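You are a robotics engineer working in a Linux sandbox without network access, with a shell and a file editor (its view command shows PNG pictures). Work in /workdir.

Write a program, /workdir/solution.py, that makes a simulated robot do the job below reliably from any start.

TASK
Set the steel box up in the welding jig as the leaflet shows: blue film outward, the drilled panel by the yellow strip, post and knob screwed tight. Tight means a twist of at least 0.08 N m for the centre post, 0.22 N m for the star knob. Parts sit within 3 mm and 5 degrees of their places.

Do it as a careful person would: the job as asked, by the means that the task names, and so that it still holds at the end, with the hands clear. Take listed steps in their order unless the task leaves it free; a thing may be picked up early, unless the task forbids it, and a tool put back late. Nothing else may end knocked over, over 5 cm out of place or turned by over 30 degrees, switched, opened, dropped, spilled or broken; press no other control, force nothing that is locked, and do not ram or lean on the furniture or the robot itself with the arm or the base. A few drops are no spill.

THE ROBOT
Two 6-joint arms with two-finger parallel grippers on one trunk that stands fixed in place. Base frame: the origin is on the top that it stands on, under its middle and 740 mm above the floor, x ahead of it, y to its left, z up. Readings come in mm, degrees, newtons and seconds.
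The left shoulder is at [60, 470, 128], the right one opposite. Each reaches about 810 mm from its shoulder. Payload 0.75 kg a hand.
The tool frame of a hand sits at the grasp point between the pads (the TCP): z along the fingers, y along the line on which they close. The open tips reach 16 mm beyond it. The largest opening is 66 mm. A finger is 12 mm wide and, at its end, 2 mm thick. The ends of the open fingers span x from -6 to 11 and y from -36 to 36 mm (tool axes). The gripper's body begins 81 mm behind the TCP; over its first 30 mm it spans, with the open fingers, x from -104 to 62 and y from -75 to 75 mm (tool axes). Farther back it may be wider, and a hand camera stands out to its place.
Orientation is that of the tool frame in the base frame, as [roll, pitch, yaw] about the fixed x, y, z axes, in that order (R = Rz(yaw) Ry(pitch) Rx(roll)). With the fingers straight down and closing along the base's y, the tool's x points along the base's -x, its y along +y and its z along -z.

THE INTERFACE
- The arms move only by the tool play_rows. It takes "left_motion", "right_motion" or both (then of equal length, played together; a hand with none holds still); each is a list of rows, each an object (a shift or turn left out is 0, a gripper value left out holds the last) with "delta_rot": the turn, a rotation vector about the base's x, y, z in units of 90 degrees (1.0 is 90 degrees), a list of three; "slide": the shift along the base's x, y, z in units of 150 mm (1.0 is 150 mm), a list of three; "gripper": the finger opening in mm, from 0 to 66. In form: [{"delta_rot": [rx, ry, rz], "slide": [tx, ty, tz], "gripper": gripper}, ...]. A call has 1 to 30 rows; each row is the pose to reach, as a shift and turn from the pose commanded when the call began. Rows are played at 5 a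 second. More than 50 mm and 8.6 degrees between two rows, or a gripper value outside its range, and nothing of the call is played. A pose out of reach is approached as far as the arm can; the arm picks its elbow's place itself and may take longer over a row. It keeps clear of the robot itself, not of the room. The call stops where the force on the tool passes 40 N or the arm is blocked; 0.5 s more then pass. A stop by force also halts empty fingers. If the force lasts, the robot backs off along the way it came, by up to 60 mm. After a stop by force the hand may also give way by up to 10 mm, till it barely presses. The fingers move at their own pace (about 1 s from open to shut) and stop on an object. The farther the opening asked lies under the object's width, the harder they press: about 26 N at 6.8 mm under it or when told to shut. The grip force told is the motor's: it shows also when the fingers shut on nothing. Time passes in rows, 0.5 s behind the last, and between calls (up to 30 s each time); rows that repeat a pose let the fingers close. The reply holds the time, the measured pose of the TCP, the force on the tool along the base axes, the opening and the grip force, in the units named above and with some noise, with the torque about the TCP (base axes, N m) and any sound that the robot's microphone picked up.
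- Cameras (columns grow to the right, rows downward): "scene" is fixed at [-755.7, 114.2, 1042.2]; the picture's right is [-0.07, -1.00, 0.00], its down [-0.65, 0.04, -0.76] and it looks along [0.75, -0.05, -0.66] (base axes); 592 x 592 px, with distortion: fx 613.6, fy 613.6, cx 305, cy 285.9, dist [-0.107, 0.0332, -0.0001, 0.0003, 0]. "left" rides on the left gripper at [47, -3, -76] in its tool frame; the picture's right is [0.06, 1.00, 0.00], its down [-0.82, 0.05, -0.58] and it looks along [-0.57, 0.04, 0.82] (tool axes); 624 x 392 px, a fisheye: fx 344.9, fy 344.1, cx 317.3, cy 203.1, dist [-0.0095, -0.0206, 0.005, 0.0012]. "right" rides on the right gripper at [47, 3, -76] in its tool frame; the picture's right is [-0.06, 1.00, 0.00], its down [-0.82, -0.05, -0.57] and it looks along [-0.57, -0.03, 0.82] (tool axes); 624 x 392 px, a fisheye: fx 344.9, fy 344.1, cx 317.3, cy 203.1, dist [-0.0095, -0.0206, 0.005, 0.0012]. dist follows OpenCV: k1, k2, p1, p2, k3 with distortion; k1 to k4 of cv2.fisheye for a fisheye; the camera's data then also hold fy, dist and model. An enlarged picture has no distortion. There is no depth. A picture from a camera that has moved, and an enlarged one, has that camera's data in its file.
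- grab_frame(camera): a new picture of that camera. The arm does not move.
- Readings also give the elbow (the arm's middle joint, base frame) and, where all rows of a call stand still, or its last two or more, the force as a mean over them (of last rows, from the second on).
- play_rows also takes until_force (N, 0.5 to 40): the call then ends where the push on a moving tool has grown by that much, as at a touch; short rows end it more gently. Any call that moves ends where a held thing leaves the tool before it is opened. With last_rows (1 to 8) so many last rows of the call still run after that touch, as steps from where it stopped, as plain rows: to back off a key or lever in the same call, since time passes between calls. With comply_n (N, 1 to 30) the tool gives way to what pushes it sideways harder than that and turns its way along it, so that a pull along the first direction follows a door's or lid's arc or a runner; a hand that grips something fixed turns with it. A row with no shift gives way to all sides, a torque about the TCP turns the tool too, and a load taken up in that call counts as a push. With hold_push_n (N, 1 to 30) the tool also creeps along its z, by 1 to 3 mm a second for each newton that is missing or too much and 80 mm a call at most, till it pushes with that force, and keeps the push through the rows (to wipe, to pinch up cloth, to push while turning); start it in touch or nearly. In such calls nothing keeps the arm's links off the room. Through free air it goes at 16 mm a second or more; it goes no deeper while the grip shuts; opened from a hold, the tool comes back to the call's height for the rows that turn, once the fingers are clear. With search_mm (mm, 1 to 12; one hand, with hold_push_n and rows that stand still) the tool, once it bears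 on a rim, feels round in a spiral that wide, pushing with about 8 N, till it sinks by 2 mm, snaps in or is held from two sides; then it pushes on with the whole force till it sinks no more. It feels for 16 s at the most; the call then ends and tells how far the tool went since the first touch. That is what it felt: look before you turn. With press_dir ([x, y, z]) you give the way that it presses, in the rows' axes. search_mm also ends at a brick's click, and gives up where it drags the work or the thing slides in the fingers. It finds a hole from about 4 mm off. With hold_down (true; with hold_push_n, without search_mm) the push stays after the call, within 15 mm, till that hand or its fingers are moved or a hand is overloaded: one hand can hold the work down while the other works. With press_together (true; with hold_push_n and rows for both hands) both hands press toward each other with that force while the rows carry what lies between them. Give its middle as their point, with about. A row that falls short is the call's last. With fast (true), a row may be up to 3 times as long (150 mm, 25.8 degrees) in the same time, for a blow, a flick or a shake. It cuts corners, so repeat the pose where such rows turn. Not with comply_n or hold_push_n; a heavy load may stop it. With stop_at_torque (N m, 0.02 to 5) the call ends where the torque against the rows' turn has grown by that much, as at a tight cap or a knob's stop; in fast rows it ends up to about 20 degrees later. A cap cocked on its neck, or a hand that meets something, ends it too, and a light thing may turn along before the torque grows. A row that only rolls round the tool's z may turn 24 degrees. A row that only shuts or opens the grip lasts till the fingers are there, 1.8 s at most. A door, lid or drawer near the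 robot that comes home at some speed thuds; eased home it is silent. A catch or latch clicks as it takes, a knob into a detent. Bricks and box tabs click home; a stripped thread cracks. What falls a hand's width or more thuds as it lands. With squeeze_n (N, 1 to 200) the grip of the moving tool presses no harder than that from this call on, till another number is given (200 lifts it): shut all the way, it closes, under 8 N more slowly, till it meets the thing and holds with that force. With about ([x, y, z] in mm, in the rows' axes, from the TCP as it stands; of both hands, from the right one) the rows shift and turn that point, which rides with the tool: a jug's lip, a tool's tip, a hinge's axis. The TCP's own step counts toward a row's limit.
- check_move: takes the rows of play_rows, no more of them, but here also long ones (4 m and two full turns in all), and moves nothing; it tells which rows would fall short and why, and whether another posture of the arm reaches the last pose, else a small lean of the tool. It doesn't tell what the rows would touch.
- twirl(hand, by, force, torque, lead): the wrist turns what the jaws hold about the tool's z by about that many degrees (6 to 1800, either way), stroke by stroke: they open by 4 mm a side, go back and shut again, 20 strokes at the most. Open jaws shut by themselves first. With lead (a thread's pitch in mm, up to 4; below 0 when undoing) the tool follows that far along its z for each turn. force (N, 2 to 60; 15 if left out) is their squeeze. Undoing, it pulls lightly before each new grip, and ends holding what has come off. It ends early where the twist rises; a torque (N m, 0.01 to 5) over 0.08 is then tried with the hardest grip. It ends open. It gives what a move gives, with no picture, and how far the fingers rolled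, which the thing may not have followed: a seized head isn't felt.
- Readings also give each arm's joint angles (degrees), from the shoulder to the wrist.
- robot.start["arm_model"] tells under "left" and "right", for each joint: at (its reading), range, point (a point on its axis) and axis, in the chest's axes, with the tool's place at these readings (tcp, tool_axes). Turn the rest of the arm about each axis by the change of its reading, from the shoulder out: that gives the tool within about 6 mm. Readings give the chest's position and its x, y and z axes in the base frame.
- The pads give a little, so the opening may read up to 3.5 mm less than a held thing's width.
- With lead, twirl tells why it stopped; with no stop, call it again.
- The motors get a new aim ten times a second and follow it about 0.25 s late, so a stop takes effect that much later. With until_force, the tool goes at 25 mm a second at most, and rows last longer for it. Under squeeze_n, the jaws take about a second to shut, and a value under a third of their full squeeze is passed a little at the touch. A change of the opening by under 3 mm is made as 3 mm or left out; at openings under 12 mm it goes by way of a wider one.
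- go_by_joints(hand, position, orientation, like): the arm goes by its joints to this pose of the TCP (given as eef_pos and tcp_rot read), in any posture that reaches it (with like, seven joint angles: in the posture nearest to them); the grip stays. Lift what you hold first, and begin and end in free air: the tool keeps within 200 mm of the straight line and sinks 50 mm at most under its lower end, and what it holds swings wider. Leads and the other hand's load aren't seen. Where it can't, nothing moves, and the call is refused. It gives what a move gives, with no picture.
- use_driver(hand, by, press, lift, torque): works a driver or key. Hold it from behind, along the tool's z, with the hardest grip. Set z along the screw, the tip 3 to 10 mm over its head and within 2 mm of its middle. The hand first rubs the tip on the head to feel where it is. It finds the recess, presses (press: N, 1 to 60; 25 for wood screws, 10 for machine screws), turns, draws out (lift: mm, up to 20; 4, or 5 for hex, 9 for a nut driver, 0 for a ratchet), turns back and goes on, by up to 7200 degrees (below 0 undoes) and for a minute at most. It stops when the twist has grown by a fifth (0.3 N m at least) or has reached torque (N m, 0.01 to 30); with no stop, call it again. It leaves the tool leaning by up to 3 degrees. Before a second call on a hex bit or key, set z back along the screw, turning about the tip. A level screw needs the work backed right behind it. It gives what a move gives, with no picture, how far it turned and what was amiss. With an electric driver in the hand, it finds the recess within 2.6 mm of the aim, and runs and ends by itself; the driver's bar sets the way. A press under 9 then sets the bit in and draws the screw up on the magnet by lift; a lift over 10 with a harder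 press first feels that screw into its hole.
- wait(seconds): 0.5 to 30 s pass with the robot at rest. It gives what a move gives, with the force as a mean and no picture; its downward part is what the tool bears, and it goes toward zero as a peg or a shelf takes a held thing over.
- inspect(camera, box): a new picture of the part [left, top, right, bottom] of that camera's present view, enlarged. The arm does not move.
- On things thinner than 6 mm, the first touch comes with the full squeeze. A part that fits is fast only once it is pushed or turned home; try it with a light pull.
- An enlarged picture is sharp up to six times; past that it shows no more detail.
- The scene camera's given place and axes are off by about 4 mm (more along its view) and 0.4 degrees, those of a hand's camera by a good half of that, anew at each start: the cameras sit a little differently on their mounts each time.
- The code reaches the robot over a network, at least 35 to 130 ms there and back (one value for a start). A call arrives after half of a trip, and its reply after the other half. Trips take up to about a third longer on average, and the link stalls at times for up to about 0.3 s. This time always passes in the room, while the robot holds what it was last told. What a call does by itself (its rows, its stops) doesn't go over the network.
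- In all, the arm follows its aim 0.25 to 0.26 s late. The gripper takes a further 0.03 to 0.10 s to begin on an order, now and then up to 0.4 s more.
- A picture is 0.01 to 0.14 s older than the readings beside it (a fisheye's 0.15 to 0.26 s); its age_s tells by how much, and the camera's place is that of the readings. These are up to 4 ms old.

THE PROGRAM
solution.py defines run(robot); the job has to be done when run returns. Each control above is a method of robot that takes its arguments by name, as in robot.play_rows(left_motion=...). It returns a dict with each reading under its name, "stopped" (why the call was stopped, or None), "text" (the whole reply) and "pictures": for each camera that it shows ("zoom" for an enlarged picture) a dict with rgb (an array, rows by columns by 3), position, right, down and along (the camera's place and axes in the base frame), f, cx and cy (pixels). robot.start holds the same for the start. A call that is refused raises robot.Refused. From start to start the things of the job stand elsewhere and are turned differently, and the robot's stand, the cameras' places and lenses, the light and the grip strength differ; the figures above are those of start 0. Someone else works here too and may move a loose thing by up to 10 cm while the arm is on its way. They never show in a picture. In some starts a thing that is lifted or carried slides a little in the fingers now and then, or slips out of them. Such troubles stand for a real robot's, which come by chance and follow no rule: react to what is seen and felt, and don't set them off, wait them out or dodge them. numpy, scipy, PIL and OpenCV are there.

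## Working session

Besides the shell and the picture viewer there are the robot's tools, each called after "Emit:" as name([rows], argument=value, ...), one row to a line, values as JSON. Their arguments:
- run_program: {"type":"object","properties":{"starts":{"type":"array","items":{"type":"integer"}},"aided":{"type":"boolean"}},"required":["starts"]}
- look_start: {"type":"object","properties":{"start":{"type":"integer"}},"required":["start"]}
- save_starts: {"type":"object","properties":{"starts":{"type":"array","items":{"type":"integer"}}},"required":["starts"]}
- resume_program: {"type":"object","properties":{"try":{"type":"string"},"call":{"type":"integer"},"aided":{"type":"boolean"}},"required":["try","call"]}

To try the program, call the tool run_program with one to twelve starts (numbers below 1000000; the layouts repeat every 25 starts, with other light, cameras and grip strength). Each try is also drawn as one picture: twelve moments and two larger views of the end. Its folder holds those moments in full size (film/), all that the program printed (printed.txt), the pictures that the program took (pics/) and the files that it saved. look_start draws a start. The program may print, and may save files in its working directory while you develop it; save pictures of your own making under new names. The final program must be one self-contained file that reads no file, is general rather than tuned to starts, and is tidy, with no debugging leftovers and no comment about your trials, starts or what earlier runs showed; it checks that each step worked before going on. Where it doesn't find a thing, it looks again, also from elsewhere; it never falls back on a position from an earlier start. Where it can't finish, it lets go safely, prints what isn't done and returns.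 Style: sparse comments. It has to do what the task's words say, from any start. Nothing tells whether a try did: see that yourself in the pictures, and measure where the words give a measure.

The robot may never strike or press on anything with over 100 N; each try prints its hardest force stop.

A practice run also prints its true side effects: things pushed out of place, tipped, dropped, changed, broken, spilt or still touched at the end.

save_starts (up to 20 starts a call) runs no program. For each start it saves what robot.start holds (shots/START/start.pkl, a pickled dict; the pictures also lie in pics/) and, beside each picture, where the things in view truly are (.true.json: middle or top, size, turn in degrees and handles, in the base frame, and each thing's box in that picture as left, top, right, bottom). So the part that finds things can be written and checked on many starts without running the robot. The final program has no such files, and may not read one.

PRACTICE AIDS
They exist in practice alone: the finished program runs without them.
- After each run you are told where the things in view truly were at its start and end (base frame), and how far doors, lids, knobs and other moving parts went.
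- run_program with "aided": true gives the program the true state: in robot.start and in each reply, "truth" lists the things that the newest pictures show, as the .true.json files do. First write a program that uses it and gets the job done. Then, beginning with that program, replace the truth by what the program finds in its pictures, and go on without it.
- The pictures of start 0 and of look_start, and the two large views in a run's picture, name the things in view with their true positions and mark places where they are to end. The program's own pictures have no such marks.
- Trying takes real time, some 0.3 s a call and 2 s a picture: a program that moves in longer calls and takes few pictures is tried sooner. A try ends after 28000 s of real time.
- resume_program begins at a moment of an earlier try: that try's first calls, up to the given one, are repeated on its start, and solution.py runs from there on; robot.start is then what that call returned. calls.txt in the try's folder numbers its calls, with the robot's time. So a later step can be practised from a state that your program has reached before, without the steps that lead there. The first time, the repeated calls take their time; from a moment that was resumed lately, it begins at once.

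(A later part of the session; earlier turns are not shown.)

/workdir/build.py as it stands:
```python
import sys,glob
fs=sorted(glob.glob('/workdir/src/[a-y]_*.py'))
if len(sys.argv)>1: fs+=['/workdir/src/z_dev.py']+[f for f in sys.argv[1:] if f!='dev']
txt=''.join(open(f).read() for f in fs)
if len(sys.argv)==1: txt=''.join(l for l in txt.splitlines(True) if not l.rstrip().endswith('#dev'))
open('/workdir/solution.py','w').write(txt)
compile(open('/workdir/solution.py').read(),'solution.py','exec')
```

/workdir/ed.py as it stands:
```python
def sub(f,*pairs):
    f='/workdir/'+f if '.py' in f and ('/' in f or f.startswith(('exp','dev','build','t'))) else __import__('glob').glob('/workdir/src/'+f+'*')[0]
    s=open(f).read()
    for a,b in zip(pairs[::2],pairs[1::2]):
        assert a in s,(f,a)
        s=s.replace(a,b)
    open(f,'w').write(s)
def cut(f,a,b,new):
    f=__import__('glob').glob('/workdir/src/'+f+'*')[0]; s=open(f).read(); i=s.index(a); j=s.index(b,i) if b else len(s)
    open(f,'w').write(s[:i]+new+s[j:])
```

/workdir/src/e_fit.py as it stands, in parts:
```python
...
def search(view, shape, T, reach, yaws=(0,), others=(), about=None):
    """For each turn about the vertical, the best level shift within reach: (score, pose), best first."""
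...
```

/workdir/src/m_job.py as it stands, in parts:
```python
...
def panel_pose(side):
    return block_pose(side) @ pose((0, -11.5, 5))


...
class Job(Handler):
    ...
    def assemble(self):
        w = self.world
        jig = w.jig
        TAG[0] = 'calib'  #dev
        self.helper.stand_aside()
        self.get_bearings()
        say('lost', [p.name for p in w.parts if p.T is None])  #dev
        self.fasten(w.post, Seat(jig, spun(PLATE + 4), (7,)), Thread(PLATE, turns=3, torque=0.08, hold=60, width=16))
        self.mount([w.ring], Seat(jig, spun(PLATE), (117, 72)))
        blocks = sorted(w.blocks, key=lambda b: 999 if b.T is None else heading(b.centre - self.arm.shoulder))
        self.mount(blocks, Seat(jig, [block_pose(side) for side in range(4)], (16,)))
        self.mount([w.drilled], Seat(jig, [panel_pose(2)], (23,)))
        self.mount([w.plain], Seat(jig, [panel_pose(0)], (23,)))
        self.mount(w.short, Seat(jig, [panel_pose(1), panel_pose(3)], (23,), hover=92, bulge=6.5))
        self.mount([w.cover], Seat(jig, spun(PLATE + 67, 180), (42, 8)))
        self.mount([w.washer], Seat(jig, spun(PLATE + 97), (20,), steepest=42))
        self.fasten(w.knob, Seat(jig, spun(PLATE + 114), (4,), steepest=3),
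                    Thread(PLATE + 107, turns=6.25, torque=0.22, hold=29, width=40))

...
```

```bash
cd /workdir; cat > t108.py <<'E'
import glob,re,numpy as np, collections
out=collections.defaultdict(list)
u=np.array([.7071,-.7071]); v=np.array([.7071,.7071])
for f in sorted(glob.glob('runs/0[5-7]*_start*/say.txt')):
    L=open(f).read().splitlines()
    seq=None; name=None
    for i,l in enumerate(L):
        m=re.search(r'in hand (\D+?) [\d.]+ ',l)
        if m: name=m[1]
        m=re.search(r'at gate (\d+) .*\[(.*)\]',l)
        if m: seq=[np.array(list(map(float,m[2].split())))]; gate=m[1]; continue
        m=re.search(r'creep \S+ \S+ \[(.*)\]',l)
        if m and seq is not None: seq.append(np.array(list(map(float,m[1].split()))))
        if 'landed' in l and seq is not None:
            bad=i+1<len(L) and 'TROUBLE' in L[i+1]
            out[(name,gate)].append((seq,bad)); seq=None
for k,S in out.items():
    if len(S)<20: continue
    print(k,len(S),'bad',sum(b for _,b in S))
    for j in range(5):
        a=np.array([[-s[j][:2]@u,-s[j][:2]@v,-s[j][2]] for s,_ in S if len(s)>j])
        if len(a)>10: print('   stroke',j,len(a),'radial %.2f±%.2f  side %.2f±%.2f  up %.2f±%.2f'%tuple(x for c in a.T for x in (c.mean(),c.std())))
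E
python3 t108.py; grep -B12 "short panel does not go home" runs/075_start221/say.txt | cut -c1-140
```

```text
('centre post', '7') 97 bad 4
   stroke 0 97 radial 0.01±0.28  side -0.01±0.28  up -0.07±0.59
   stroke 1 97 radial 0.38±0.56  side -0.18±0.90  up 0.84±0.80
   stroke 2 93 radial -0.50±0.71  side 0.02±0.53  up 0.88±0.59
   stroke 3 15 radial -0.52±0.66  side 0.07±0.48  up 0.88±0.82
('purge ring', '72') 91 bad 0
   stroke 0 91 radial -0.00±0.23  side -0.03±0.21  up -0.02±0.52
   stroke 1 91 radial 0.15±0.49  side 0.10±0.40  up 0.69±0.84
   stroke 2 91 radial 0.06±0.52  side -0.07±0.43  up 1.07±0.60
   stroke 3 46 radial 0.26±0.51  side 0.10±0.33  up 1.39±0.55
('slotted block', '16') 365 bad 2
   stroke 0 365 radial -0.00±0.27  side -0.01±0.22  up 0.09±0.63
   stroke 1 365 radial 0.11±0.46  side -0.09±0.42  up 0.96±1.12
   stroke 2 365 radial -0.00±0.38  side -0.11±0.42  up 0.81±0.92
   stroke 3 361 radial -0.04±0.37  side -0.12±0.41  up 1.01±0.66
   stroke 4 85 radial 0.04±0.34  side -0.07±0.39  up 1.11±0.79
('drilled panel', '23') 96 bad 4
   stroke 0 96 radial -0.05±0.26  side 0.03±0.35  up -0.02±0.48
   stroke 1 96 radial 0.38±0.52  side -0.00±0.51  up 0.90±0.69
   stroke 2 96 radial 0.06±0.51  side -0.02±0.48  up 0.40±0.70
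   stroke 3 96 radial 0.12±0.53  side -0.18±0.37  up 0.88±0.60
   stroke 4 43 radial 0.25±0.49  side -0.22±0.46  up 1.30±0.69
('long panel', '23') 93 bad 2
   stroke 0 93 radial 0.01±0.47  side -0.02±0.35  up 0.16±0.68
   stroke 1 93 radial 0.55±0.65  side 0.02±0.52  up 0.87±1.00
   stroke 2 93 radial 0.23±0.62  side 0.01±0.51  up 0.74±0.96
   stroke 3 93 radial 0.19±0.55  side 0.01±0.43  up 0.97±0.92
   stroke 4 54 radial 0.24±0.55  side 0.08±0.34  up 1.30±0.79
('short panel', '23') 202 bad 22
   stroke 0 202 radial 0.06±0.32  side -0.01±0.28  up 0.14±0.61
   stroke 1 202 radial 0.51±0.87  side 0.03±0.40  up 0.75±0.78
   stroke 2 202 radial 0.17±0.89  side -0.07±0.38  up 0.61±1.08
   stroke 3 201 radial 0.23±0.84  side 0.02±0.36  up 1.46±1.30
   stroke 4 114 radial 0.33±0.97  side 0.01±0.34  up 1.88±1.29
('cover', '8') 96 bad 8
   stroke 0 96 radial -0.03±0.28  side -0.02±0.22  up 0.03±0.60
   stroke 1 96 radial 0.20±0.68  side 0.01±0.51  up 1.03±1.17
   stroke 2 96 radial 0.19±0.54  side -0.04±0.51  up 1.04±0.98
   stroke 3 27 radial 0.29±0.54  side 0.09±0.49  up 1.49±0.88
   stroke 4 11 radial 0.06±0.63  side 0.06±0.71  up 2.19±1.11
('washer', '20') 85 bad 0
   stroke 0 85 radial 0.04±0.26  side 0.03±0.28  up 0.22±0.52
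   stroke 1 85 radial -0.00±0.57  side 0.12±0.46  up 0.82±1.25
   stroke 2 85 radial 0.16±0.48  side 0.11±0.45  up 0.69±0.86
   stroke 3 85 radial 0.33±0.49  side 0.06±0.48  up 2.12±0.80
   stroke 4 50 radial 0.39±0.52  side 0.05±0.42  up 2.20±0.56
('star knob', '4') 89 bad 4
   stroke 0 89 radial 0.11±0.36  side 0.02±0.26  up 0.25±0.52
   stroke 1 89 radial -0.24±0.68  side -0.20±0.38  up 1.08±0.57
   stroke 2 15 radial -0.27±0.45  side -0.15±0.42  up 1.57±0.57
690 v87 creep 5.19 5.78 [-0.8 1.1 -5.1 -0.5 0.1 -0.1]
691 v87 creep 5.95 6.04 [-0.9 1.4 -5.3 -0.7 -0.1 -0.0]
692 v87 creep 5.71 3.65 [-0.9 1.6 -5.1 -0.7 -0.1 -0.0]
693 v87 creep 5.87 4.31 [-1.0 1.6 -5.3 -0.7 -0.1 0.0]
694 v87 creep 5.87 4.81 [-1.1 1.7 -5.2 -0.7 -0.1 0.0]
695 v87 creep 5.23 4.16 [-0.9 1.2 -4.8 -0.9 -0.2 0.1]
   HELD short side panel [262.0 195.0 65.0] y-45 t2
695 v88 anchor 0.79 897 [-0.5 -0.1 -0.1 -0.2 0.1 -0.0]
   HELD short side panel [262.0 195.0 65.0] y-45 t2
695 v89 afar 0.85 1882 [2.4 1.0 -2.1 0.1 -0.1 -0.0]
695 v89 in hand short panel 0.76 89 [0.1 0.1 0.4 -0.0 -0.5 0.2]
695 v89 landed 9.10 [-2.7 0.3 8.9 -0.4 -0.1 0.1]
695 v89 TROUBLE the short panel does not go home
```

```bash
cd /workdir; cat >> t108.py <<'E'
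print()
S=out[('short panel','23')]
for s,b in S:
    if b: print(' '.join('%+.1f/%.1f'%(-x[:2]@u,-x[2]) for x in s[:7]))
for j in (1,2,3):
    a=np.array([-s[j][:2]@u for s,b in S if not b and len(s)>j]); print('ok',j,np.percentile(a,[2,16,50,84,98]).round(2))
E
python3 t108.py | tail -27; grep -n "copper\|FEET\|75.75" src/d_parts.py | head; grep -n "class Seat" -A32 src/j_plan.py
```

```text
   stroke 2 15 radial -0.27±0.45  side -0.15±0.42  up 1.57±0.57

+0.2/1.1 +1.5/1.2 -0.1/-0.5 +2.3/2.7 +1.2/4.0
-0.1/0.5 +2.3/2.2 +0.1/0.4 +0.7/0.9 +0.4/3.8 -2.5/6.8
+0.4/-0.0 +0.5/1.8 -2.0/0.5 -0.8/4.3 +3.0/5.7
-0.3/0.3 +1.5/1.5 +2.3/2.0 +0.1/3.1 -2.7/4.5
+0.1/-1.1 +2.3/0.8 +2.0/1.1 +0.6/4.1 -0.7/5.7
+1.7/0.4 +1.2/1.9 -1.9/0.4 -0.1/3.1 +4.8/5.4
+1.1/1.2 +1.3/1.6 +0.3/-0.5 +2.3/2.2 +2.7/4.3 -1.3/5.6
-0.3/0.4 +1.3/1.7 +0.9/1.7 +1.6/4.5
+0.1/-0.1 +0.7/-0.2 -0.9/0.2 +1.6/2.9 +1.6/2.9 +1.6/2.9 +1.5/2.9
+0.3/0.7 +0.3/-0.4 +1.1/0.6 +1.4/2.2 +1.1/1.0
+0.1/-0.8 +0.4/-0.1 +1.5/2.5 +0.8/4.3
+0.2/0.6 +0.9/0.7 +0.1/1.1 +0.1/4.1
+0.9/-0.2 -1.0/0.0 +1.1/1.9 +0.4/4.0
+0.2/0.7 +0.0/0.4 +0.9/1.5 +0.4/3.8
-0.2/-0.4 +0.4/1.6 -0.4/0.8 +0.5/3.9
+0.2/0.2 -0.2/1.2 +1.1/2.6 -1.1/4.0 -1.1/4.8
+0.4/0.6 +0.2/2.0 +0.1/-1.2 +0.4/2.0 +0.1/4.9
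-0.3/-0.4 -0.7/-0.0 -1.8/0.3 +4.8/4.6 +4.4/4.0 +4.0/3.8 +3.7/3.8
+0.1/-0.4 -0.4/-0.0 +0.4/0.4 +6.6/8.3
-0.3/-0.2 +0.5/1.7 +4.5/10.3
+0.1/-0.2 +0.6/1.4 +1.0/1.6 -0.4/2.5 +1.4/2.0
-0.2/0.1 +0.2/2.2 +0.4/2.2 +0.4/1.7 +0.8/1.9 +1.2/4.5 +1.3/5.1
ok 1 [-1.44 -0.35  0.49  1.34  2.29]
ok 2 [-1.41 -0.64  0.07  0.85  1.91]
ok 3 [-0.97 -0.42  0.07  0.59  1.41]
3:FEET, PLATE = 4.0, 12.0
23:class Seat:
24-    """Where a part is to go: poses on a base, and the heights over them at which it has to enter something."""
25-
26-    def __init__(self, base, poses, gates=(), hover=None, bulge=0.0, steepest=53, manner=CAREFUL):
27-        self.base, self.poses, self.gates, self.bulge, self.manner = base, poses, gates, bulge, manner
28-        self.hover = hover or max(gates, default=0) + 22
29-        self.steepest = steepest if base else manner.steepest
30-        self.trim = np.zeros(3)
31-
32-    def goal(self, k):
33-        return self.poses[k] if self.base is None else self.base.T @ self.poses[k]
34-
35-    def over(self, k, rise, aside=(0, 0)):
36-        return shifted(self.goal(k) @ pose((*aside, 0)), Z * rise + self.trim)
37-
38-
39-class Planner:
40-    """Weighs holds and places by the arm's reach and the room round the hand."""
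41-
42-    STANDOFF = 50.0
43-
44-    def __init__(self, arm, world):
45-        self.arm, self.world = arm, world
46-        self.shunned = []
47-
48-    def shun(self, T, penalty=4.0):
49-        """Make a pose dearer; from a penalty of 4 on it is not tried again."""
50-        self.shunned.append((T, penalty))
51-
52-    def hopeful(self, poses, steepest):
53-        """A quick test of many tool poses for their lean, the arm's length and the table."""
54-        wrists = poses[..., :3, 3] - HAND * poses[..., :3, 2] - self.arm.shoulder
55-        lowest = (poses[..., 2, :3] @ CORNERS.T).min(-1) + poses[..., 2, 3]
```

```bash
cd /workdir; python3 - <<'E'
from ed import *
sub('m_job', "panel_pose(3)], (23,), hover=92", "panel_pose(3)], (23, 9), hover=92")
E
python3 build.py dev
```

```text
(no output)
```

Emit:
run_program(starts=[238,239,240,241,242,243,244,245,246,247], aided=true)

```text
start 238: the program ran to its end; ended at 1227 s after 818 calls; force stops 0; side effects: none; picture: runs/077_start238/film.png
truly, at the start (base frame, mm): slotted block middle [170.0, 363.0, 14.0], turned 162.0 degrees; drilled side panel middle [437.0, 459.0, 45.0], turned -61.0 degrees; slotted block middle [227.0, -29.0, 14.0], turned -148.0 degrees; short side panel middle [397.0, 436.0, 45.0], turned -61.0 degrees; slotted block middle [402.0, 96.0, 14.0], turned 139.0 degrees; long side panel middle [478.0, 481.0, 45.0], turned -61.0 degrees; slotted block middle [105.0, 16.0, 14.0], turned -142.0 degrees; short side panel middle [357.0, 414.0, 45.0], turned -61.0 degrees; purge ring middle [675.0, 505.0, 7.0], turned -162.0 degrees; top cover middle [164.0, -167.0, 15.0], turned -73.0 degrees; thrust washer middle [518.0, 213.0, 5.0], turned -8.0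 degrees; centre post middle [623.0, 441.0, 70.0], turned -117.0 degrees; star knob middle [643.0, 270.0, 12.0], turned 120.0 degrees; panel rack middle [417.0, 447.0, 14.0], turned -151.0 degrees; peg board middle [589.0, 374.0, 12.0], turned -117.0 degrees
truly, at the end (base frame, mm): slotted block middle [323.0, 171.0, 30.0], turned 44.0 degrees; drilled side panel middle [244.0, 252.0, 56.0], turned -135.0 degrees; slotted block middle [235.0, 260.0, 30.0], turned -134.0 degrees; short side panel middle [333.0, 269.0, 56.0], turned 135.0 degrees; slotted block middle [217.0, 153.0, 30.0], turned -45.0 degrees; short side panel middle [225.0, 162.0, 56.0], turned -45.0 degrees; top cover middle [280.0, 215.0, 98.0], turned -135.0 degrees; thrust washer middle [280.0, 215.0, 118.0], turned 97.0 degrees; centre post middle [279.0, 216.0, 75.0], turned 108.0 degrees; star knob middle [279.0, 216.0, 135.0], turned -26.0 degrees; leaflet middle [492.0, -34.0, 133.0], turned -135.0 degrees; panel rack middle [417.0, 447.0, 14.0], turned -151.0 degrees; peg board middle [588.0, 374.0, 12.0], turned -117.0 degrees
Another try is needed: the centre post cannot be taken where it lies.
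Another try is needed: the centre post cannot be taken where it lies.
The centre post is tight, at 0.23 N m.
The star knob is tight, at 0.35 N m.
1223 v123 DONE
real 874 s, sim 1227 s, cpu 197 s, peak 331 MB

start 239: the program ran to its end; ended at 1268 s after 898 calls; force stops 0; side effects: none; picture: runs/077_start239/film.png
truly, at the start (base frame, mm): slotted block middle [92.0, 177.0, 14.0], turned 32.0 degrees; drilled side panel middle [556.0, 481.0, 45.0], turned -48.0 degrees; slotted block middle [224.0, 49.0, 14.0], turned -84.0 degrees; short side panel middle [522.0, 451.0, 45.0], turned -48.0 degrees; slotted block middle [382.0, 70.0, 14.0], turned 18.0 degrees; long side panel middle [590.0, 512.0, 45.0], turned -48.0 degrees; slotted block middle [104.0, 86.0, 14.0], turned 16.0 degrees; short side panel middle [488.0, 420.0, 45.0], turned -48.0 degrees; purge ring middle [518.0, 297.0, 7.0], turned 7.0 degrees; top cover middle [238.0, -186.0, 15.0], turned -31.0 degrees; thrust washer middle [391.0, 501.0, 5.0], turned -149.0 degrees; centre post middle [721.0, 456.0, 70.0], turned -107.0 degrees; star knob middle [756.0, 289.0, 12.0], turned 72.0 degrees; panel rack middle [539.0, 466.0, 14.0], turned -138.0 degrees; peg board middle [699.0, 384.0, 12.0], turned -107.0 degrees
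truly, at the end (base frame, mm): slotted block middle [253.0, 189.0, 30.0], turned -45.0 degrees; drilled side panel middle [279.0, 287.0, 56.0], turned -136.0 degrees; slotted block middle [377.0, 313.0, 30.0], turned 135.0 degrees; short side panel middle [369.0, 305.0, 56.0], turned 135.0 degrees; slotted block middle [271.0, 295.0, 30.0], turned -136.0 degrees; slotted block middle [359.0, 207.0, 30.0], turned 45.0 degrees; short side panel middle [261.0, 198.0, 56.0], turned -45.0 degrees; top cover middle [316.0, 252.0, 98.0], turned 45.0 degrees; thrust washer middle [315.0, 252.0, 118.0], turned 150.0 degrees; centre post middle [315.0, 251.0, 75.0], turned 124.0 degrees; star knob middle [315.0, 251.0, 135.0], turned 173.0 degrees; leaflet middle [564.0, 25.0, 133.0], turned -134.0 degrees; panel rack middle [539.0, 466.0, 14.0], turned -138.0 degrees
The centre post is tight, at 0.21 N m.
Another try is needed: the arm was stopped on its way.
The slotted block has slipped out of the fingers.
The star knob is tight, at 0.38 N m.
1265 v123 DONE
real 819 s, sim 1268 s, cpu 132 s, peak 332 MB

start 240: the program ran to its end; ended at 1112 s after 786 calls; force stops 0; side effects: none; picture: runs/077_start240/film.png
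truly, at the start (base frame, mm): slotted block middle [47.0, 140.0, 14.0], turned 110.0 degrees; drilled side panel middle [503.0, 448.0, 45.0], turned -30.0 degrees; slotted block middle [80.0, 251.0, 14.0], turned 75.0 degrees; short side panel middle [480.0, 409.0, 45.0], turned -30.0 degrees; slotted block middle [413.0, 125.0, 14.0], turned -41.0 degrees; long side panel middle [526.0, 488.0, 45.0], turned -30.0 degrees; slotted block middle [325.0, 14.0, 14.0], turned -179.0 degrees; short side panel middle [457.0, 369.0, 45.0], turned -30.0 degrees; purge ring middle [743.0, 483.0, 7.0], turned 102.0 degrees; top cover middle [218.0, -127.0, 15.0], turned -88.0 degrees; thrust washer middle [529.0, 285.0, 5.0], turned 143.0 degrees; centre post middle [735.0, 419.0, 70.0], turned -151.0 degrees; star knob middle [558.0, 230.0, 12.0], turned -78.0 degrees; panel rack middle [492.0, 428.0, 14.0], turned -120.0 degrees; leaflet middle [552.0, 7.0, 133.0], turned -135.0 degrees
truly, at the end (base frame, mm): slotted block middle [359.0, 207.0, 30.0], turned 44.0 degrees; drilled side panel middle [279.0, 287.0, 56.0], turned -136.0 degrees; slotted block middle [376.0, 313.0, 30.0], turned 135.0 degrees; short side panel middle [261.0, 197.0, 56.0], turned -45.0 degrees; slotted block middle [271.0, 295.0, 30.0], turned -136.0 degrees; slotted block middle [253.0, 189.0, 30.0], turned -45.0 degrees; short side panel middle [369.0, 305.0, 56.0], turned 135.0 degrees; purge ring middle [314.0, 251.0, 23.0], turned -47.0 degrees; top cover middle [316.0, 252.0, 98.0], turned 44.0 degrees; thrust washer middle [315.0, 250.0, 118.0], turned 157.0 degrees; centre post middle [315.0, 251.0, 75.0], turned -98.0 degrees; star knob middle [315.0, 251.0, 135.0], turned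 60.0 degrees; panel rack middle [492.0, 428.0, 14.0], turned -120.0 degrees; leaflet middle [552.0, 7.0, 133.0], turned -135.0 degrees
The centre post is tight, at 0.17 N m.
The star knob is tight, at 0.36 N m.
1108 v108 DONE
real 684 s, sim 1112 s, cpu 85 s, peak 331 MB

start 241: the program ran to its end; ended at 1159 s after 807 calls; force stops 0; side effects: none; picture: runs/077_start241/film.png
truly, at the start (base frame, mm): slotted block middle [36.0, 238.0, 14.0], turned -102.0 degrees; drilled side panel middle [475.0, 572.0, 45.0], turned -37.0 degrees; slotted block middle [396.0, 188.0, 14.0], turned 123.0 degrees; short side panel middle [447.0, 535.0, 45.0], turned -37.0 degrees; slotted block middle [241.0, 81.0, 14.0], turned 0.0 degrees; long side panel middle [502.0, 608.0, 45.0], turned -37.0 degrees; slotted block middle [113.0, 161.0, 14.0], turned 100.0 degrees; short side panel middle [420.0, 498.0, 45.0], turned -37.0 degrees; purge ring middle [513.0, 271.0, 13.0], turned 127.0 degrees; top cover middle [166.0, -172.0, 15.0], turned -67.0 degrees; thrust washer middle [727.0, 433.0, 5.0], turned -26.0 degrees; centre post middle [602.0, 445.0, 70.0], turned -126.0 degrees; star knob middle [459.0, 313.0, 15.0], turned 23.0 degrees; panel rack middle [461.0, 553.0, 14.0], turned -127.0 degrees; peg board middle [558.0, 384.0, 12.0], turned -126.0 degrees
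truly, at the end (base frame, mm): slotted block middle [341.0, 349.0, 30.0], turned 135.0 degrees; drilled side panel middle [243.0, 323.0, 56.0], turned -136.0 degrees; slotted block middle [235.0, 331.0, 30.0], turned -135.0 degrees; short side panel middle [225.0, 233.0, 56.0], turned -45.0 degrees; slotted block middle [218.0, 224.0, 30.0], turned -44.0 degrees; slotted block middle [324.0, 242.0, 30.0], turned 46.0 degrees; short side panel middle [334.0, 341.0, 56.0], turned 135.0 degrees; top cover middle [279.0, 288.0, 98.0], turned -135.0 degrees; thrust washer middle [280.0, 287.0, 118.0], turned -161.0 degrees; centre post middle [279.0, 286.0, 75.0], turned -112.0 degrees; star knob middle [279.0, 286.0, 135.0], turned -115.0 degrees; leaflet middle [495.0, 44.0, 133.0], turned -137.0 degrees; peg board middle [557.0, 384.0, 12.0], turned -126.0 degrees; panel rack middle [460.0, 552.0, 14.0], turned -127.0 degrees
The centre post is tight, at 0.16 N m.
Another try is needed: the star knob does not go home.
The star knob is tight, at 0.34 N m.
1156 v114 DONE
real 764 s, sim 1159 s, cpu 116 s, peak 323 MB

start 242: the program ran to its end; ended at 1263 s after 832 calls; force stops 0; side effects: none; picture: runs/077_start242/film.png
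truly, at the start (base frame, mm): slotted block middle [95.0, 178.0, 14.0], turned -44.0 degrees; drilled side panel middle [477.0, 472.0, 45.0], turned -31.0 degrees; slotted block middle [251.0, 17.0, 14.0], turned -115.0 degrees; short side panel middle [453.0, 433.0, 45.0], turned -31.0 degrees; slotted block middle [202.0, 78.0, 14.0], turned -41.0 degrees; long side panel middle [500.0, 512.0, 45.0], turned -31.0 degrees; slotted block middle [115.0, 14.0, 14.0], turned -58.0 degrees; short side panel middle [429.0, 393.0, 45.0], turned -31.0 degrees; purge ring middle [663.0, 273.0, 7.0], turned -152.0 degrees; top cover middle [278.0, -169.0, 15.0], turned -25.0 degrees; thrust washer middle [780.0, 228.0, 5.0], turned 59.0 degrees; centre post middle [656.0, 429.0, 70.0], turned -127.0 degrees; star knob middle [516.0, 247.0, 12.0], turned 86.0 degrees; panel rack middle [465.0, 453.0, 14.0], turned -121.0 degrees; peg board middle [611.0, 370.0, 12.0], turned -127.0 degrees
truly, at the end (base frame, mm): slotted block middle [252.0, 189.0, 30.0], turned -45.0 degrees; drilled side panel middle [279.0, 288.0, 56.0], turned -135.0 degrees; slotted block middle [271.0, 295.0, 30.0], turned -134.0 degrees; short side panel middle [260.0, 197.0, 56.0], turned -45.0 degrees; slotted block middle [359.0, 207.0, 30.0], turned 45.0 degrees; long side panel middle [351.0, 215.0, 56.0], turned 45.0 degrees; short side panel middle [368.0, 305.0, 56.0], turned 135.0 degrees; top cover middle [316.0, 252.0, 98.0], turned -134.0 degrees; thrust washer middle [314.0, 252.0, 118.0], turned 119.0 degrees; centre post middle [315.0, 251.0, 75.0], turned 98.0 degrees; star knob middle [315.0, 251.0, 135.0], turned 8.0 degrees; leaflet middle [517.0, 50.0, 133.0], turned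 -135.0 degrees; panel rack middle [465.0, 452.0, 14.0], turned -121.0 degrees; peg board middle [610.0, 370.0, 12.0], turned -127.0 degrees
The centre post is tight, at 0.22 N m.
Another try is needed: the slotted block does not come free.
The slotted block has slipped out of the fingers.
The star knob is tight, at 0.38 N m.
1259 v115 DONE
real 813 s, sim 1263 s, cpu 131 s, peak 333 MB

start 243: the program ran to its end; ended at 1097 s after 778 calls; force stops 0; side effects: none; picture: runs/077_start243/film.png
truly, at the start (base frame, mm): slotted block middle [271.0, 27.0, 14.0], turned -57.0 degrees; drilled side panel middle [491.0, 461.0, 45.0], turned -57.0 degrees; slotted block middle [111.0, 313.0, 14.0], turned -59.0 degrees; short side panel middle [453.0, 436.0, 45.0], turned -57.0 degrees; slotted block middle [192.0, 84.0, 14.0], turned 73.0 degrees; long side panel middle [530.0, 486.0, 45.0], turned -57.0 degrees; slotted block middle [137.0, 156.0, 14.0], turned -151.0 degrees; short side panel middle [414.0, 411.0, 45.0], turned -57.0 degrees; purge ring middle [671.0, 315.0, 19.0], turned 51.0 degrees; top cover middle [198.0, -181.0, 15.0], turned -105.0 degrees; thrust washer middle [637.0, 517.0, 5.0], turned -125.0 degrees; centre post middle [724.0, 435.0, 70.0], turned -108.0 degrees; star knob middle [549.0, 299.0, 12.0], turned -19.0 degrees; panel rack middle [472.0, 449.0, 14.0], turned -147.0 degrees
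truly, at the end (base frame, mm): slotted block middle [271.0, 295.0, 30.0], turned -135.0 degrees; drilled side panel middle [279.0, 287.0, 56.0], turned -135.0 degrees; slotted block middle [359.0, 207.0, 30.0], turned 44.0 degrees; short side panel middle [261.0, 197.0, 56.0], turned -45.0 degrees; slotted block middle [253.0, 189.0, 30.0], turned -45.0 degrees; short side panel middle [368.0, 304.0, 56.0], turned 135.0 degrees; top cover middle [316.0, 250.0, 98.0], turned -135.0 degrees; thrust washer middle [315.0, 250.0, 118.0], turned 178.0 degrees; centre post middle [315.0, 251.0, 75.0], turned 118.0 degrees; star knob middle [315.0, 251.0, 135.0], turned 118.0 degrees; panel rack middle [472.0, 449.0, 14.0], turned -147.0 degrees; leaflet middle [535.0, 9.0, 133.0], turned -131.0 degrees
The centre post is tight, at 0.17 N m.
The star knob is tight, at 0.37 N m.
1093 v107 DONE
real 702 s, sim 1097 s, cpu 94 s, peak 332 MB

start 244: the program ran to its end; ended at 1220 s after 847 calls; force stops 0; side effects: none; picture: runs/077_start244/film.png
truly, at the start (base frame, mm): slotted block middle [31.0, 265.0, 14.0], turned -152.0 degrees; drilled side panel middle [499.0, 518.0, 45.0], turned -29.0 degrees; slotted block middle [273.0, 1.0, 14.0], turned -95.0 degrees; short side panel middle [477.0, 478.0, 45.0], turned -29.0 degrees; slotted block middle [383.0, 93.0, 14.0], turned 16.0 degrees; long side panel middle [522.0, 558.0, 45.0], turned -29.0 degrees; slotted block middle [76.0, 187.0, 14.0], turned 132.0 degrees; short side panel middle [454.0, 438.0, 45.0], turned -29.0 degrees; purge ring middle [506.0, 303.0, 7.0], turned -171.0 degrees; top cover middle [161.0, -81.0, 15.0], turned -37.0 degrees; thrust washer middle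 [706.0, 336.0, 5.0], turned 157.0 degrees; centre post middle [660.0, 475.0, 70.0], turned -127.0 degrees; star knob middle [658.0, 262.0, 12.0], turned -128.0 degrees; panel rack middle [488.0, 498.0, 14.0], turned -119.0 degrees; peg board middle [614.0, 415.0, 12.0], turned -127.0 degrees
truly, at the end (base frame, mm): slotted block middle [377.0, 313.0, 30.0], turned 135.0 degrees; drilled side panel middle [279.0, 288.0, 56.0], turned -135.0 degrees; slotted block middle [253.0, 190.0, 30.0], turned -45.0 degrees; short side panel middle [369.0, 305.0, 56.0], turned 135.0 degrees; slotted block middle [271.0, 295.0, 30.0], turned -135.0 degrees; slotted block middle [359.0, 207.0, 30.0], turned 46.0 degrees; short side panel middle [261.0, 198.0, 56.0], turned -45.0 degrees; purge ring middle [315.0, 251.0, 23.0], turned 24.0 degrees; top cover middle [315.0, 251.0, 98.0], turned -135.0 degrees; thrust washer middle [315.0, 251.0, 118.0], turned 63.0 degrees; centre post middle [315.0, 251.0, 75.0], turned 99.0 degrees; star knob middle [315.0, 251.0, 135.0], turned -169.0 degrees; leaflet middle [530.0, 26.0, 133.0], turned -135.0 degrees; panel rack middle [488.0, 498.0, 14.0], turned -119.0 degrees; peg board middle [615.0, 415.0, 12.0], turned -128.0 degrees
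The centre post is tight, at 0.24 N m.
Another try is needed: the slotted block does not come free.
The slotted block has slipped out of the fingers.
The star knob is tight, at 0.36 N m.
1217 v120 DONE
real 735 s, sim 1220 s, cpu 112 s, peak 331 MB

start 245: the program ran to its end; ended at 1116 s after 796 calls; force stops 0; side effects: none; picture: runs/077_start245/film.png
truly, at the start (base frame, mm): slotted block middle [160.0, 353.0, 14.0], turned 174.0 degrees; drilled side panel middle [458.0, 530.0, 45.0], turned -32.0 degrees; slotted block middle [54.0, 107.0, 14.0], turned 119.0 degrees; short side panel middle [434.0, 491.0, 45.0], turned -32.0 degrees; slotted block middle [108.0, 187.0, 14.0], turned -20.0 degrees; long side panel middle [483.0, 569.0, 45.0], turned -32.0 degrees; slotted block middle [174.0, 10.0, 14.0], turned -138.0 degrees; short side panel middle [410.0, 452.0, 45.0], turned -32.0 degrees; purge ring middle [436.0, 159.0, 7.0], turned -3.0 degrees; top cover middle [243.0, -92.0, 15.0], turned 134.0 degrees; thrust washer middle [675.0, 437.0, 17.0], turned 13.0 degrees; centre post middle [669.0, 486.0, 70.0], turned -115.0 degrees; star knob middle [655.0, 270.0, 12.0], turned 85.0 degrees; panel rack middle [446.0, 511.0, 14.0], turned -122.0 degrees
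truly, at the end (base frame, mm): slotted block middle [359.0, 206.0, 30.0], turned 45.0 degrees; drilled side panel middle [279.0, 288.0, 56.0], turned -136.0 degrees; slotted block middle [377.0, 313.0, 30.0], turned 135.0 degrees; short side panel middle [369.0, 305.0, 56.0], turned 135.0 degrees; slotted block middle [253.0, 189.0, 30.0], turned -45.0 degrees; slotted block middle [271.0, 296.0, 30.0], turned -135.0 degrees; short side panel middle [261.0, 198.0, 56.0], turned -45.0 degrees; top cover middle [315.0, 253.0, 98.0], turned -136.0 degrees; thrust washer middle [314.0, 252.0, 118.0], turned -108.0 degrees; centre post middle [315.0, 251.0, 75.0], turned 111.0 degrees; star knob middle [315.0, 251.0, 135.0], turned -1.0 degrees; leaflet middle [544.0, 22.0, 133.0], turned -135.0 degrees; panel rack middle [446.0, 511.0, 14.0], turned -122.0 degrees; peg board middle [637.0, 418.0, 12.0], turned -115.0 degrees
The centre post is tight, at 0.19 N m.
The star knob is tight, at 0.41 N m.
1113 v111 DONE
real 664 s, sim 1116 s, cpu 83 s, peak 332 MB

start 246: the program ran to its end; ended at 1220 s after 833 calls; force stops 0; side effects: none; picture: runs/077_start246/film.png
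truly, at the start (base frame, mm): slotted block middle [508.0, 228.0, 14.0], turned 4.0 degrees; drilled side panel middle [535.0, 498.0, 45.0], turned -42.0 degrees; slotted block middle [57.0, 231.0, 14.0], turned -115.0 degrees; short side panel middle [504.0, 464.0, 45.0], turned -42.0 degrees; slotted block middle [93.0, 135.0, 14.0], turned -132.0 degrees; long side panel middle [566.0, 532.0, 45.0], turned -42.0 degrees; slotted block middle [330.0, 49.0, 14.0], turned 167.0 degrees; short side panel middle [473.0, 430.0, 45.0], turned -42.0 degrees; purge ring middle [688.0, 353.0, 19.0], turned 105.0 degrees; top cover middle [183.0, -69.0, 15.0], turned 112.0 degrees; thrust washer middle [748.0, 549.0, 5.0], turned 77.0 degrees; centre post middle [736.0, 407.0, 70.0], turned -110.0 degrees; star knob middle [697.0, 207.0, 18.0], turned 12.0 degrees; leaflet middle [550.0, 28.0, 133.0], turned -135.0 degrees; panel rack middle [520.0, 481.0, 14.0], turned -132.0 degrees
truly, at the end (base frame, mm): slotted block middle [359.0, 207.0, 30.0], turned 46.0 degrees; drilled side panel middle [279.0, 288.0, 56.0], turned -135.0 degrees; slotted block middle [271.0, 296.0, 30.0], turned -135.0 degrees; short side panel middle [369.0, 304.0, 56.0], turned 135.0 degrees; slotted block middle [377.0, 313.0, 30.0], turned 135.0 degrees; slotted block middle [253.0, 190.0, 30.0], turned -45.0 degrees; short side panel middle [261.0, 198.0, 56.0], turned -45.0 degrees; top cover middle [314.0, 251.0, 98.0], turned 44.0 degrees; thrust washer middle [314.0, 251.0, 118.0], turned -46.0 degrees; centre post middle [315.0, 251.0, 75.0], turned 117.0 degrees; star knob middle [315.0, 251.0, 135.0], turned -62.0 degrees; leaflet middle [550.0, 28.0, 133.0], turned -135.0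 degrees; panel rack middle [520.0, 481.0, 14.0], turned -132.0 degrees
The centre post is tight, at 0.25 N m.
The star knob is tight, at 0.36 N m.
1216 v115 DONE
real 770 s, sim 1220 s, cpu 117 s, peak 332 MB

start 247: the program ran to its end; ended at 1416 s after 969 calls; force stops 0; side effects: none; picture: runs/077_start247/film.png
truly, at the start (base frame, mm): slotted block middle [329.0, -18.0, 14.0], turned 132.0 degrees; drilled side panel middle [458.0, 575.0, 45.0], turned -32.0 degrees; slotted block middle [116.0, 154.0, 14.0], turned -162.0 degrees; short side panel middle [433.0, 536.0, 45.0], turned -32.0 degrees; slotted block middle [463.0, 158.0, 14.0], turned -47.0 degrees; long side panel middle [482.0, 614.0, 45.0], turned -32.0 degrees; slotted block middle [121.0, 29.0, 14.0], turned -157.0 degrees; short side panel middle [409.0, 497.0, 45.0], turned -32.0 degrees; purge ring middle [776.0, 381.0, 7.0], turned -50.0 degrees; top cover middle [197.0, -112.0, 15.0], turned 50.0 degrees; thrust washer middle [753.0, 586.0, 5.0], turned -3.0 degrees; centre post middle [625.0, 477.0, 70.0], turned -113.0 degrees; star knob middle [651.0, 322.0, 12.0], turned -177.0 degrees; panel rack middle [446.0, 556.0, 14.0], turned -122.0 degrees; leaflet middle [600.0, 72.0, 133.0], turned -133.0 degrees
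truly, at the end (base frame, mm): slotted block middle [288.0, 225.0, 30.0], turned -45.0 degrees; drilled side panel middle [314.0, 323.0, 56.0], turned -135.0 degrees; slotted block middle [306.0, 331.0, 30.0], turned -134.0 degrees; slotted block middle [395.0, 242.0, 30.0], turned 45.0 degrees; slotted block middle [412.0, 348.0, 30.0], turned 135.0 degrees; short side panel middle [404.0, 340.0, 56.0], turned 135.0 degrees; top cover middle [350.0, 287.0, 98.0], turned -136.0 degrees; thrust washer middle [350.0, 287.0, 118.0], turned -81.0 degrees; centre post middle [350.0, 286.0, 75.0], turned -99.0 degrees; star knob middle [350.0, 286.0, 135.0], turned 21.0 degrees; leaflet middle [600.0, 72.0, 133.0], turned -133.0 degrees; peg board middle [596.0, 408.0, 12.0], turned -113.0 degrees; panel rack middle [445.0, 555.0, 14.0], turned -122.0 degrees
The centre post is tight, at 0.22 N m.
Another try is needed: the arm was stopped on its way.
The purge ring has slipped out of the fingers.
The star knob is tight, at 0.35 N m.
1412 v129 DONE
real 827 s, sim 1416 s, cpu 127 s, peak 340 MB
```

```bash
cd /workdir; grep -n "" runs/077_start238/say.txt | sed -n 1,75p | grep -v creep | cut -c1-190; for s in 238 239 240 241 242 243 244 245 246 247; do echo $s $(grep -c "at gate 9 " runs/077_start$s/say.txt); done | tr '\n' ';'
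```

```text
1:2 v1 go 1
2:8 v3 learn 0.88 634
3:8 v3 go 1
4:12 v4 learn 0.92 795
5:12 v4 go 1
6:16 v5 learn 0.89 809
7:16 v5 go 1
8:22 v6 learn 0.91 984
9:22 v6 go 1
10:25 v7 learn 0.89 780
11:25 v7 go 1
12:29 v8 learn 0.88 822
13:29 v8 go 1
14:32 v9 learn 0.90 895
15:32 v9 go 1
16:36 v10 learn 0.92 1007
17:36 v10 go 1
18:39 v11 go 1
19:41 v12 go 1
20:44 v13 go 1
21:46 v14 go 1
22:48 v15 go 1
23:50 v16 go 1
24:53 v17 go 1
25:56 v18 learn 0.91 170
26:56 v18 learn 0.00 0
27:56 v18 learn 0.00 0
28:56 v18 learn 0.89 290
29:56 v18 learn 0.00 0
30:56 v18 learn 0.91 515
31:56 v18 learn 0.00 0
32:56 v18 learn 0.94 491
33:56 v18 found peg board(608,410,5.7 t0 y63)
34:56 v18 found slotted block(109,17,13.7 t0 y38)
35:56 v18 found slotted block(171,365,13.6 t0 y-17)
36:56 v18 found slotted block(405,98,13.3 t0 y-41)
37:56 v18 found slotted block(230,-27,15.1 t0 y32)
38:56 v18 found centre post(323,-82,56.0 t160 y30)
39:56 v18 found purge ring(677,507,6.4 t0 y-0)
40:56 v18 found cover(168,-168,12.4 t0 y107)
41:56 v18 found washer(521,214,4.4 t0 y0)
42:56 v18 found star knob(645,272,11.9 t0 y0)
43:56 v18 lost []
44:56 v18 plan centre post(323,-82,56.0 t160 y30) cost 7.2 width 16 opening 32 lean 59 BOLD 0.0 [-68.7 42.2 87.9 120.9 15.3 45.5]
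45:56 v18 go 1
46:91 v19 review centre post(323,-82,56.0 t160 y30) 0.66 90 [4.0 15.5 27.5 10.8 -4.2 14.5]
47:91 v19 review slotted block(230,-27,15.1 t0 y32) 0.84 114 [0.8 -2.0 -2.6 0.1 0.1 0.1]
48:91 v19 review cover(168,-168,12.4 t0 y107) 0.94 169 [1.2 -2.6 3.6 -0.0 -0.0 0.4]
49:91 v19 TROUBLE the centre post cannot be taken where it lies
50:91 v19 recover 32.00 False
51:124 v19 go 1
52:134 v20 go 2
53:142 v22 learn 0.91 933
54:142 v22 go 1
55:146 v23 learn 0.90 900
56:146 v23 go 1
57:149 v24 learn 0.89 767
58:149 v24 go 1
59:153 v25 learn 0.87 913
60:153 v25 go 1
61:157 v26 learn 0.90 927
62:157 v26 go 1
63:159 v27 go 1
64:163 v28 go 1
65:169 v29 TROUBLE helper the centre post cannot be taken where it lies
66:169 v29 recover 66.00 False
67:193 v29 go 1
68:196 v29 go 1
69:198 v30 go 1
70:202 v31 go 1
71:207 v32 found centre post(626,442,67.2 t0 y-0)
72:207 v32 plan centre post(626,442,67.2 t0 y-0) cost 1.5 width 16 opening 32 lean 7  [-2.8 53.5 43.9 -0.8 75.8 -1.4]
73:207 v32 go 1
74:216 v33 review centre post(626,442,67.2 t0 y-0) 0.90 338 [-0.1 1.7 2.6 0.1 -0.5 -0.0]
75:216 v33 review peg board(608,410,5.7 t0 y63) 0.50 61 [0.6 0.3 -0.7 0.0 0.1 0.2]
238 2;239 4;240 2;241 2;242 2;243 2;244 4;245 2;246 2;247 5;
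```

```bash
cd /workdir; sed -n 1,22p src/j_plan.py; sed -n 52,200p src/j_plan.py
```

```text
def lean(T):
    return angle(T[:3, 2], -Z)


def backed(T, distance):
    return T @ pose(-Z * distance)


def leans(poses, grips):
    """The tool's lean for each grip on a part in each of these poses."""
    return np.degrees(np.arccos(np.clip(-np.array([g.G[:3, 2] for g in grips]) @ np.array(poses)[:, 2, :3].T, -1, 1)))


Manner = collections.namedtuple("Manner", "steepest give step spin worst spots spares")
Plan = collections.namedtuple("Plan", "cost seat grip G opening")
CAREFUL = Manner(steepest=61, give=0.0, step=7.5, spin=15, worst=2, spots=3, spares=((16, 0), (9, 0.7)))
BOLD = Manner(steepest=71, give=3.5, step=2.5, spin=5, worst=9, spots=7, spares=((16, 0), (9, 0.7), (34, 0.7)))
SCOOPING = BOLD._replace(step=5, spares=((26, 0), (16, 0.5), (9, 1.2)))


    def hopeful(self, poses, steepest):
        """A quick test of many tool poses for their lean, the arm's length and the table."""
        wrists = poses[..., :3, 3] - HAND * poses[..., :3, 2] - self.arm.shoulder
        lowest = (poses[..., 2, :3] @ CORNERS.T).min(-1) + poses[..., 2, 3]
        return ((poses[..., 2, 2] < -math.cos(math.radians(steepest))) & (lowest > -2)
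                & (np.linalg.norm(wrists, axis=-1) < UPPER + FORE + 20))

    def strain(self, poses, obstacles, opening, load, give):
        """How awkward it is to go through these poses; infinite where it cannot be done."""
        balls, reach, room, postures = hand_points(opening, give), 30.0, 25.0, []
        for T in poses:
            room = min(room, obstacles.around(T, balls, limit=25))
            if room < 6.2:
                return math.inf
            postures.append(self.arm.model.joints(T, load))
            reach = min(reach, self.arm.slack(postures[-1]))
            if reach < 0.3:
                return math.inf
        if np.ptp(postures, axis=0).max() > 40 or obstacles.around_arm(postures[0], self.arm.shoulder) < 10:
            return math.inf
        penalty = sum(penalty for T, penalty in self.shunned if (gap(poses[0], T) < vec(12, 7)).all())
        if penalty >= 4:
            return math.inf
        bend = 0.5 * (40 / postures[0][2]) ** 2 + (max(0, postures[0][2] - 125) / 14) ** 2
        return bend + 5 / (1.5 + reach) + 3 / (room - 5) + (lean(poses[0]) / 40) ** 2 + penalty

    def standoff(self, T):
        return shifted(backed(T, self.STANDOFF), Z * lean(T) / 4)

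    def lift(self, part):
        """How far a part has to go straight up to be free of the others."""
        post = self.world.post
        aside = norm((part.centre - self.world.jig.centre)[:2])
        if part.fallen or part in self.world.panels and aside < 110:
            return max(85.0, 90 - part.lowest(part.T))
        return max(25.0, apply(post.T, Z * 125)[2] - part.T[2, 3]) if post.base and aside < 8 else 25.0

    def shuts_freely(self, panel, T):
        """Whether the fingers would pinch a panel without catching what it lies on or leans against."""
        fingers = np.vstack([hand_points(opening)[:2 * len(FINGER)] for opening in (5, 13, 21)])
        return self.world.obstacles(panel).around(T, fingers) > NIMBLE + 0.5

    def taking(self, part, T, width, obstacles, manner):
        """The cost of taking a part with the tool at T, and the opening to come with."""
        if (self.arm.slack(self.arm.model.joints(shifted(T, Z * 25), part.mass)) > 0
                and (not part.fallen or self.shuts_freely(part, T))):
            way = [T, backed(T, 12), backed(T, 25), self.standoff(T)]
            for spare, extra in manner.spares:
                opening = min(66.0, width + spare)
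                cost = self.strain(way, obstacles, opening, 0.0, manner.give)
                if cost < math.inf:
                    return cost + extra, opening
        return math.inf, 66.0

    def placing(self, part, G, width, seat, obstacles):
        """The cost of the best of a seat's poses for a part held in this way, and that pose's number."""
        poses = np.array([seat.goal(k) @ G for k in range(len(seat.poses))])
        opening, options = min(66.0, width + 8), [(math.inf, 0)]
        for k in np.flatnonzero(self.hopeful(poses, seat.steepest + 2)):
            T = poses[k]
            if (lean(T) / 40) ** 2 + 0.6 < min(options)[0]:
                if seat.base is None:
                    # Where the fingers reach the table first, the part is let go that little above it.
                    T = shifted(T, Z * np.clip(1.5 - apply(T, hand_points(opening)[:, :3])[:, 2].min(), 0, 4))
                way = [T, backed(T, 20), self.standoff(T), shifted(T, Z * 15), shifted(T, Z * seat.hover)]
                options.append((self.strain(way, obstacles, opening, part.mass, seat.manner.give), k))
        return min(options)

    def takes_well(self, part, T, grips, useful, most):
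        """Whether a part that lay at T could be taken by a useful one of these grips, at a bearable cost."""
        here, part.T = part.T, T
        around = self.world.surroundings(part)
        part.T = here
        poses = T @ part.spins() @ np.array([g.G for g in grips])[:, None]
        return any(useful(i) and self.taking(part, poses[i, j], grips[i].width, around, CAREFUL)[0] < most
                   for i, j in sorted(np.argwhere(self.hopeful(poses, 56)), key=lambda ij: poses[tuple(ij)][2, 2]))

    def stopovers(self, part, goal=None, count=None, bringer=None):
        """Seats where a part can be taken anew for its goal, in the first so many of its rests; the safest first."""
        w = self.world
        if part in w.panels:
            poses = [slot @ pose(R=rz(a)) for slot in w.free_slots() for a in (0, 180)]
            yield Seat(w.rack, poses, (18,), hover=95, steepest=66, manner=SCOOPING if part.fallen else CAREFUL)
            return
        spots = [spot for spot in w.bare_spots(part) if norm(spot - (bringer or self.arm).shoulder) < 660]
        obstacles, grips = w.obstacles(part), part.grips(CAREFUL)

        def serving(R):
            T = part.lying(R, Z)
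            return [g for g in grips if lean(T @ g.G) < 56 and min(apply(T @ g.G, PALM)[:, 2]) > 9]

        @functools.cache
        def reaches_goal(i):
            return not goal or self.placing(part, upright[i].G, upright[i].width, goal, obstacles)[0] < 8

        upright = serving(UPRIGHT)
        for manner, (R, _) in itertools.product((CAREFUL, BOLD), part.rests[:count]):
            poses = [part.lying(rz(a) @ R, spot) for spot in spots[:manner.spots] for a in ANY_WAY]
            poses = [P for P in poses if obstacles.around(P, with_radius(part.skin, 0), table=False) > 12]
            if R is UPRIGHT:
                most = 4.5 if manner is CAREFUL else 8
                poses = [P for P in poses if self.takes_well(part, P, upright, reaches_goal, most)]
            elif manner is CAREFUL:
                onward = serving(ON_SIDE) if R[2, 2] < -0.2 else upright
                poses = [P for P in poses if self.takes_well(part, P, onward, lambda i: True, 6)]
            spins = part.spins()[:1] if R is UPRIGHT else part.spins()[::3]
            yield Seat(None, [P @ S for P in poses for S in spins], manner=manner)

    def aslant(self, part, G):
        """Seats where a part that has swung far round in the fingers is let go tilted, to settle by itself."""
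        if part in self.world.panels:
            seat, inward = next(self.stopovers(part)), X * (20 - part.skin[:, 0].max())
            seat.poses = [P @ pose(X * 40 * end, rot(Y * 25 * end)) @ pose(inward * end)
                          for P in seat.poses for end in (1, -1)]
            yield seat
            return
        axis, spots = unit(np.cross(Z, G[:3, 2])), self.world.bare_spots(part)[:3]
        for R in (rot(axis * 20), rot(axis * 40)):
            yield Seat(None, [part.lying(rz(a) @ R, spot) for spot in spots for a in ANY_WAY], manner=BOLD)

    def choose(self, part, seat):
        """The best plan to take a part for a seat, with G the tool's pose on the part as it lies; or None."""
        around, without = self.world.surroundings(part), self.world.obstacles(part)
        grips, spins = part.grips(seat.manner), part.spins(seat.manner.spin)
        if not seat.poses:
            return None
        holds = spins @ np.array([g.coming for g in grips])[:, None]
        first = np.where(self.hopeful(part.T @ holds, seat.manner.steepest), leans(part.T @ spins, grips), math.inf)
        last = leans([seat.goal(k) for k in range(len(seat.poses))], grips).min(1)
        ends = [g.cost for g in grips] + np.where(last > seat.steepest, math.inf, (last / 40) ** 2)
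        bounds = ends + (first.min(1) / 40) ** 2 + 1.2
        plan = Plan(math.inf, seat, None, None, None)
        for i in np.argsort(bounds):
            if bounds[i] >= plan.cost:
                break
            grip = grips[i]
            cost, opening, j = min((*self.taking(part, part.T @ holds[i, j], grip.width, around, seat.manner), j)
                                   for j in np.flatnonzero(first[i] < math.inf))
            if cost + ends[i] + 0.6 < plan.cost:
                cost += grip.cost + self.placing(part, grip.G, grip.width, seat, without)[0]
                plan = min(plan, Plan(cost, seat, grip, holds[i, j], opening), key=lambda p: p.cost)
        return plan if plan.grip else None
```

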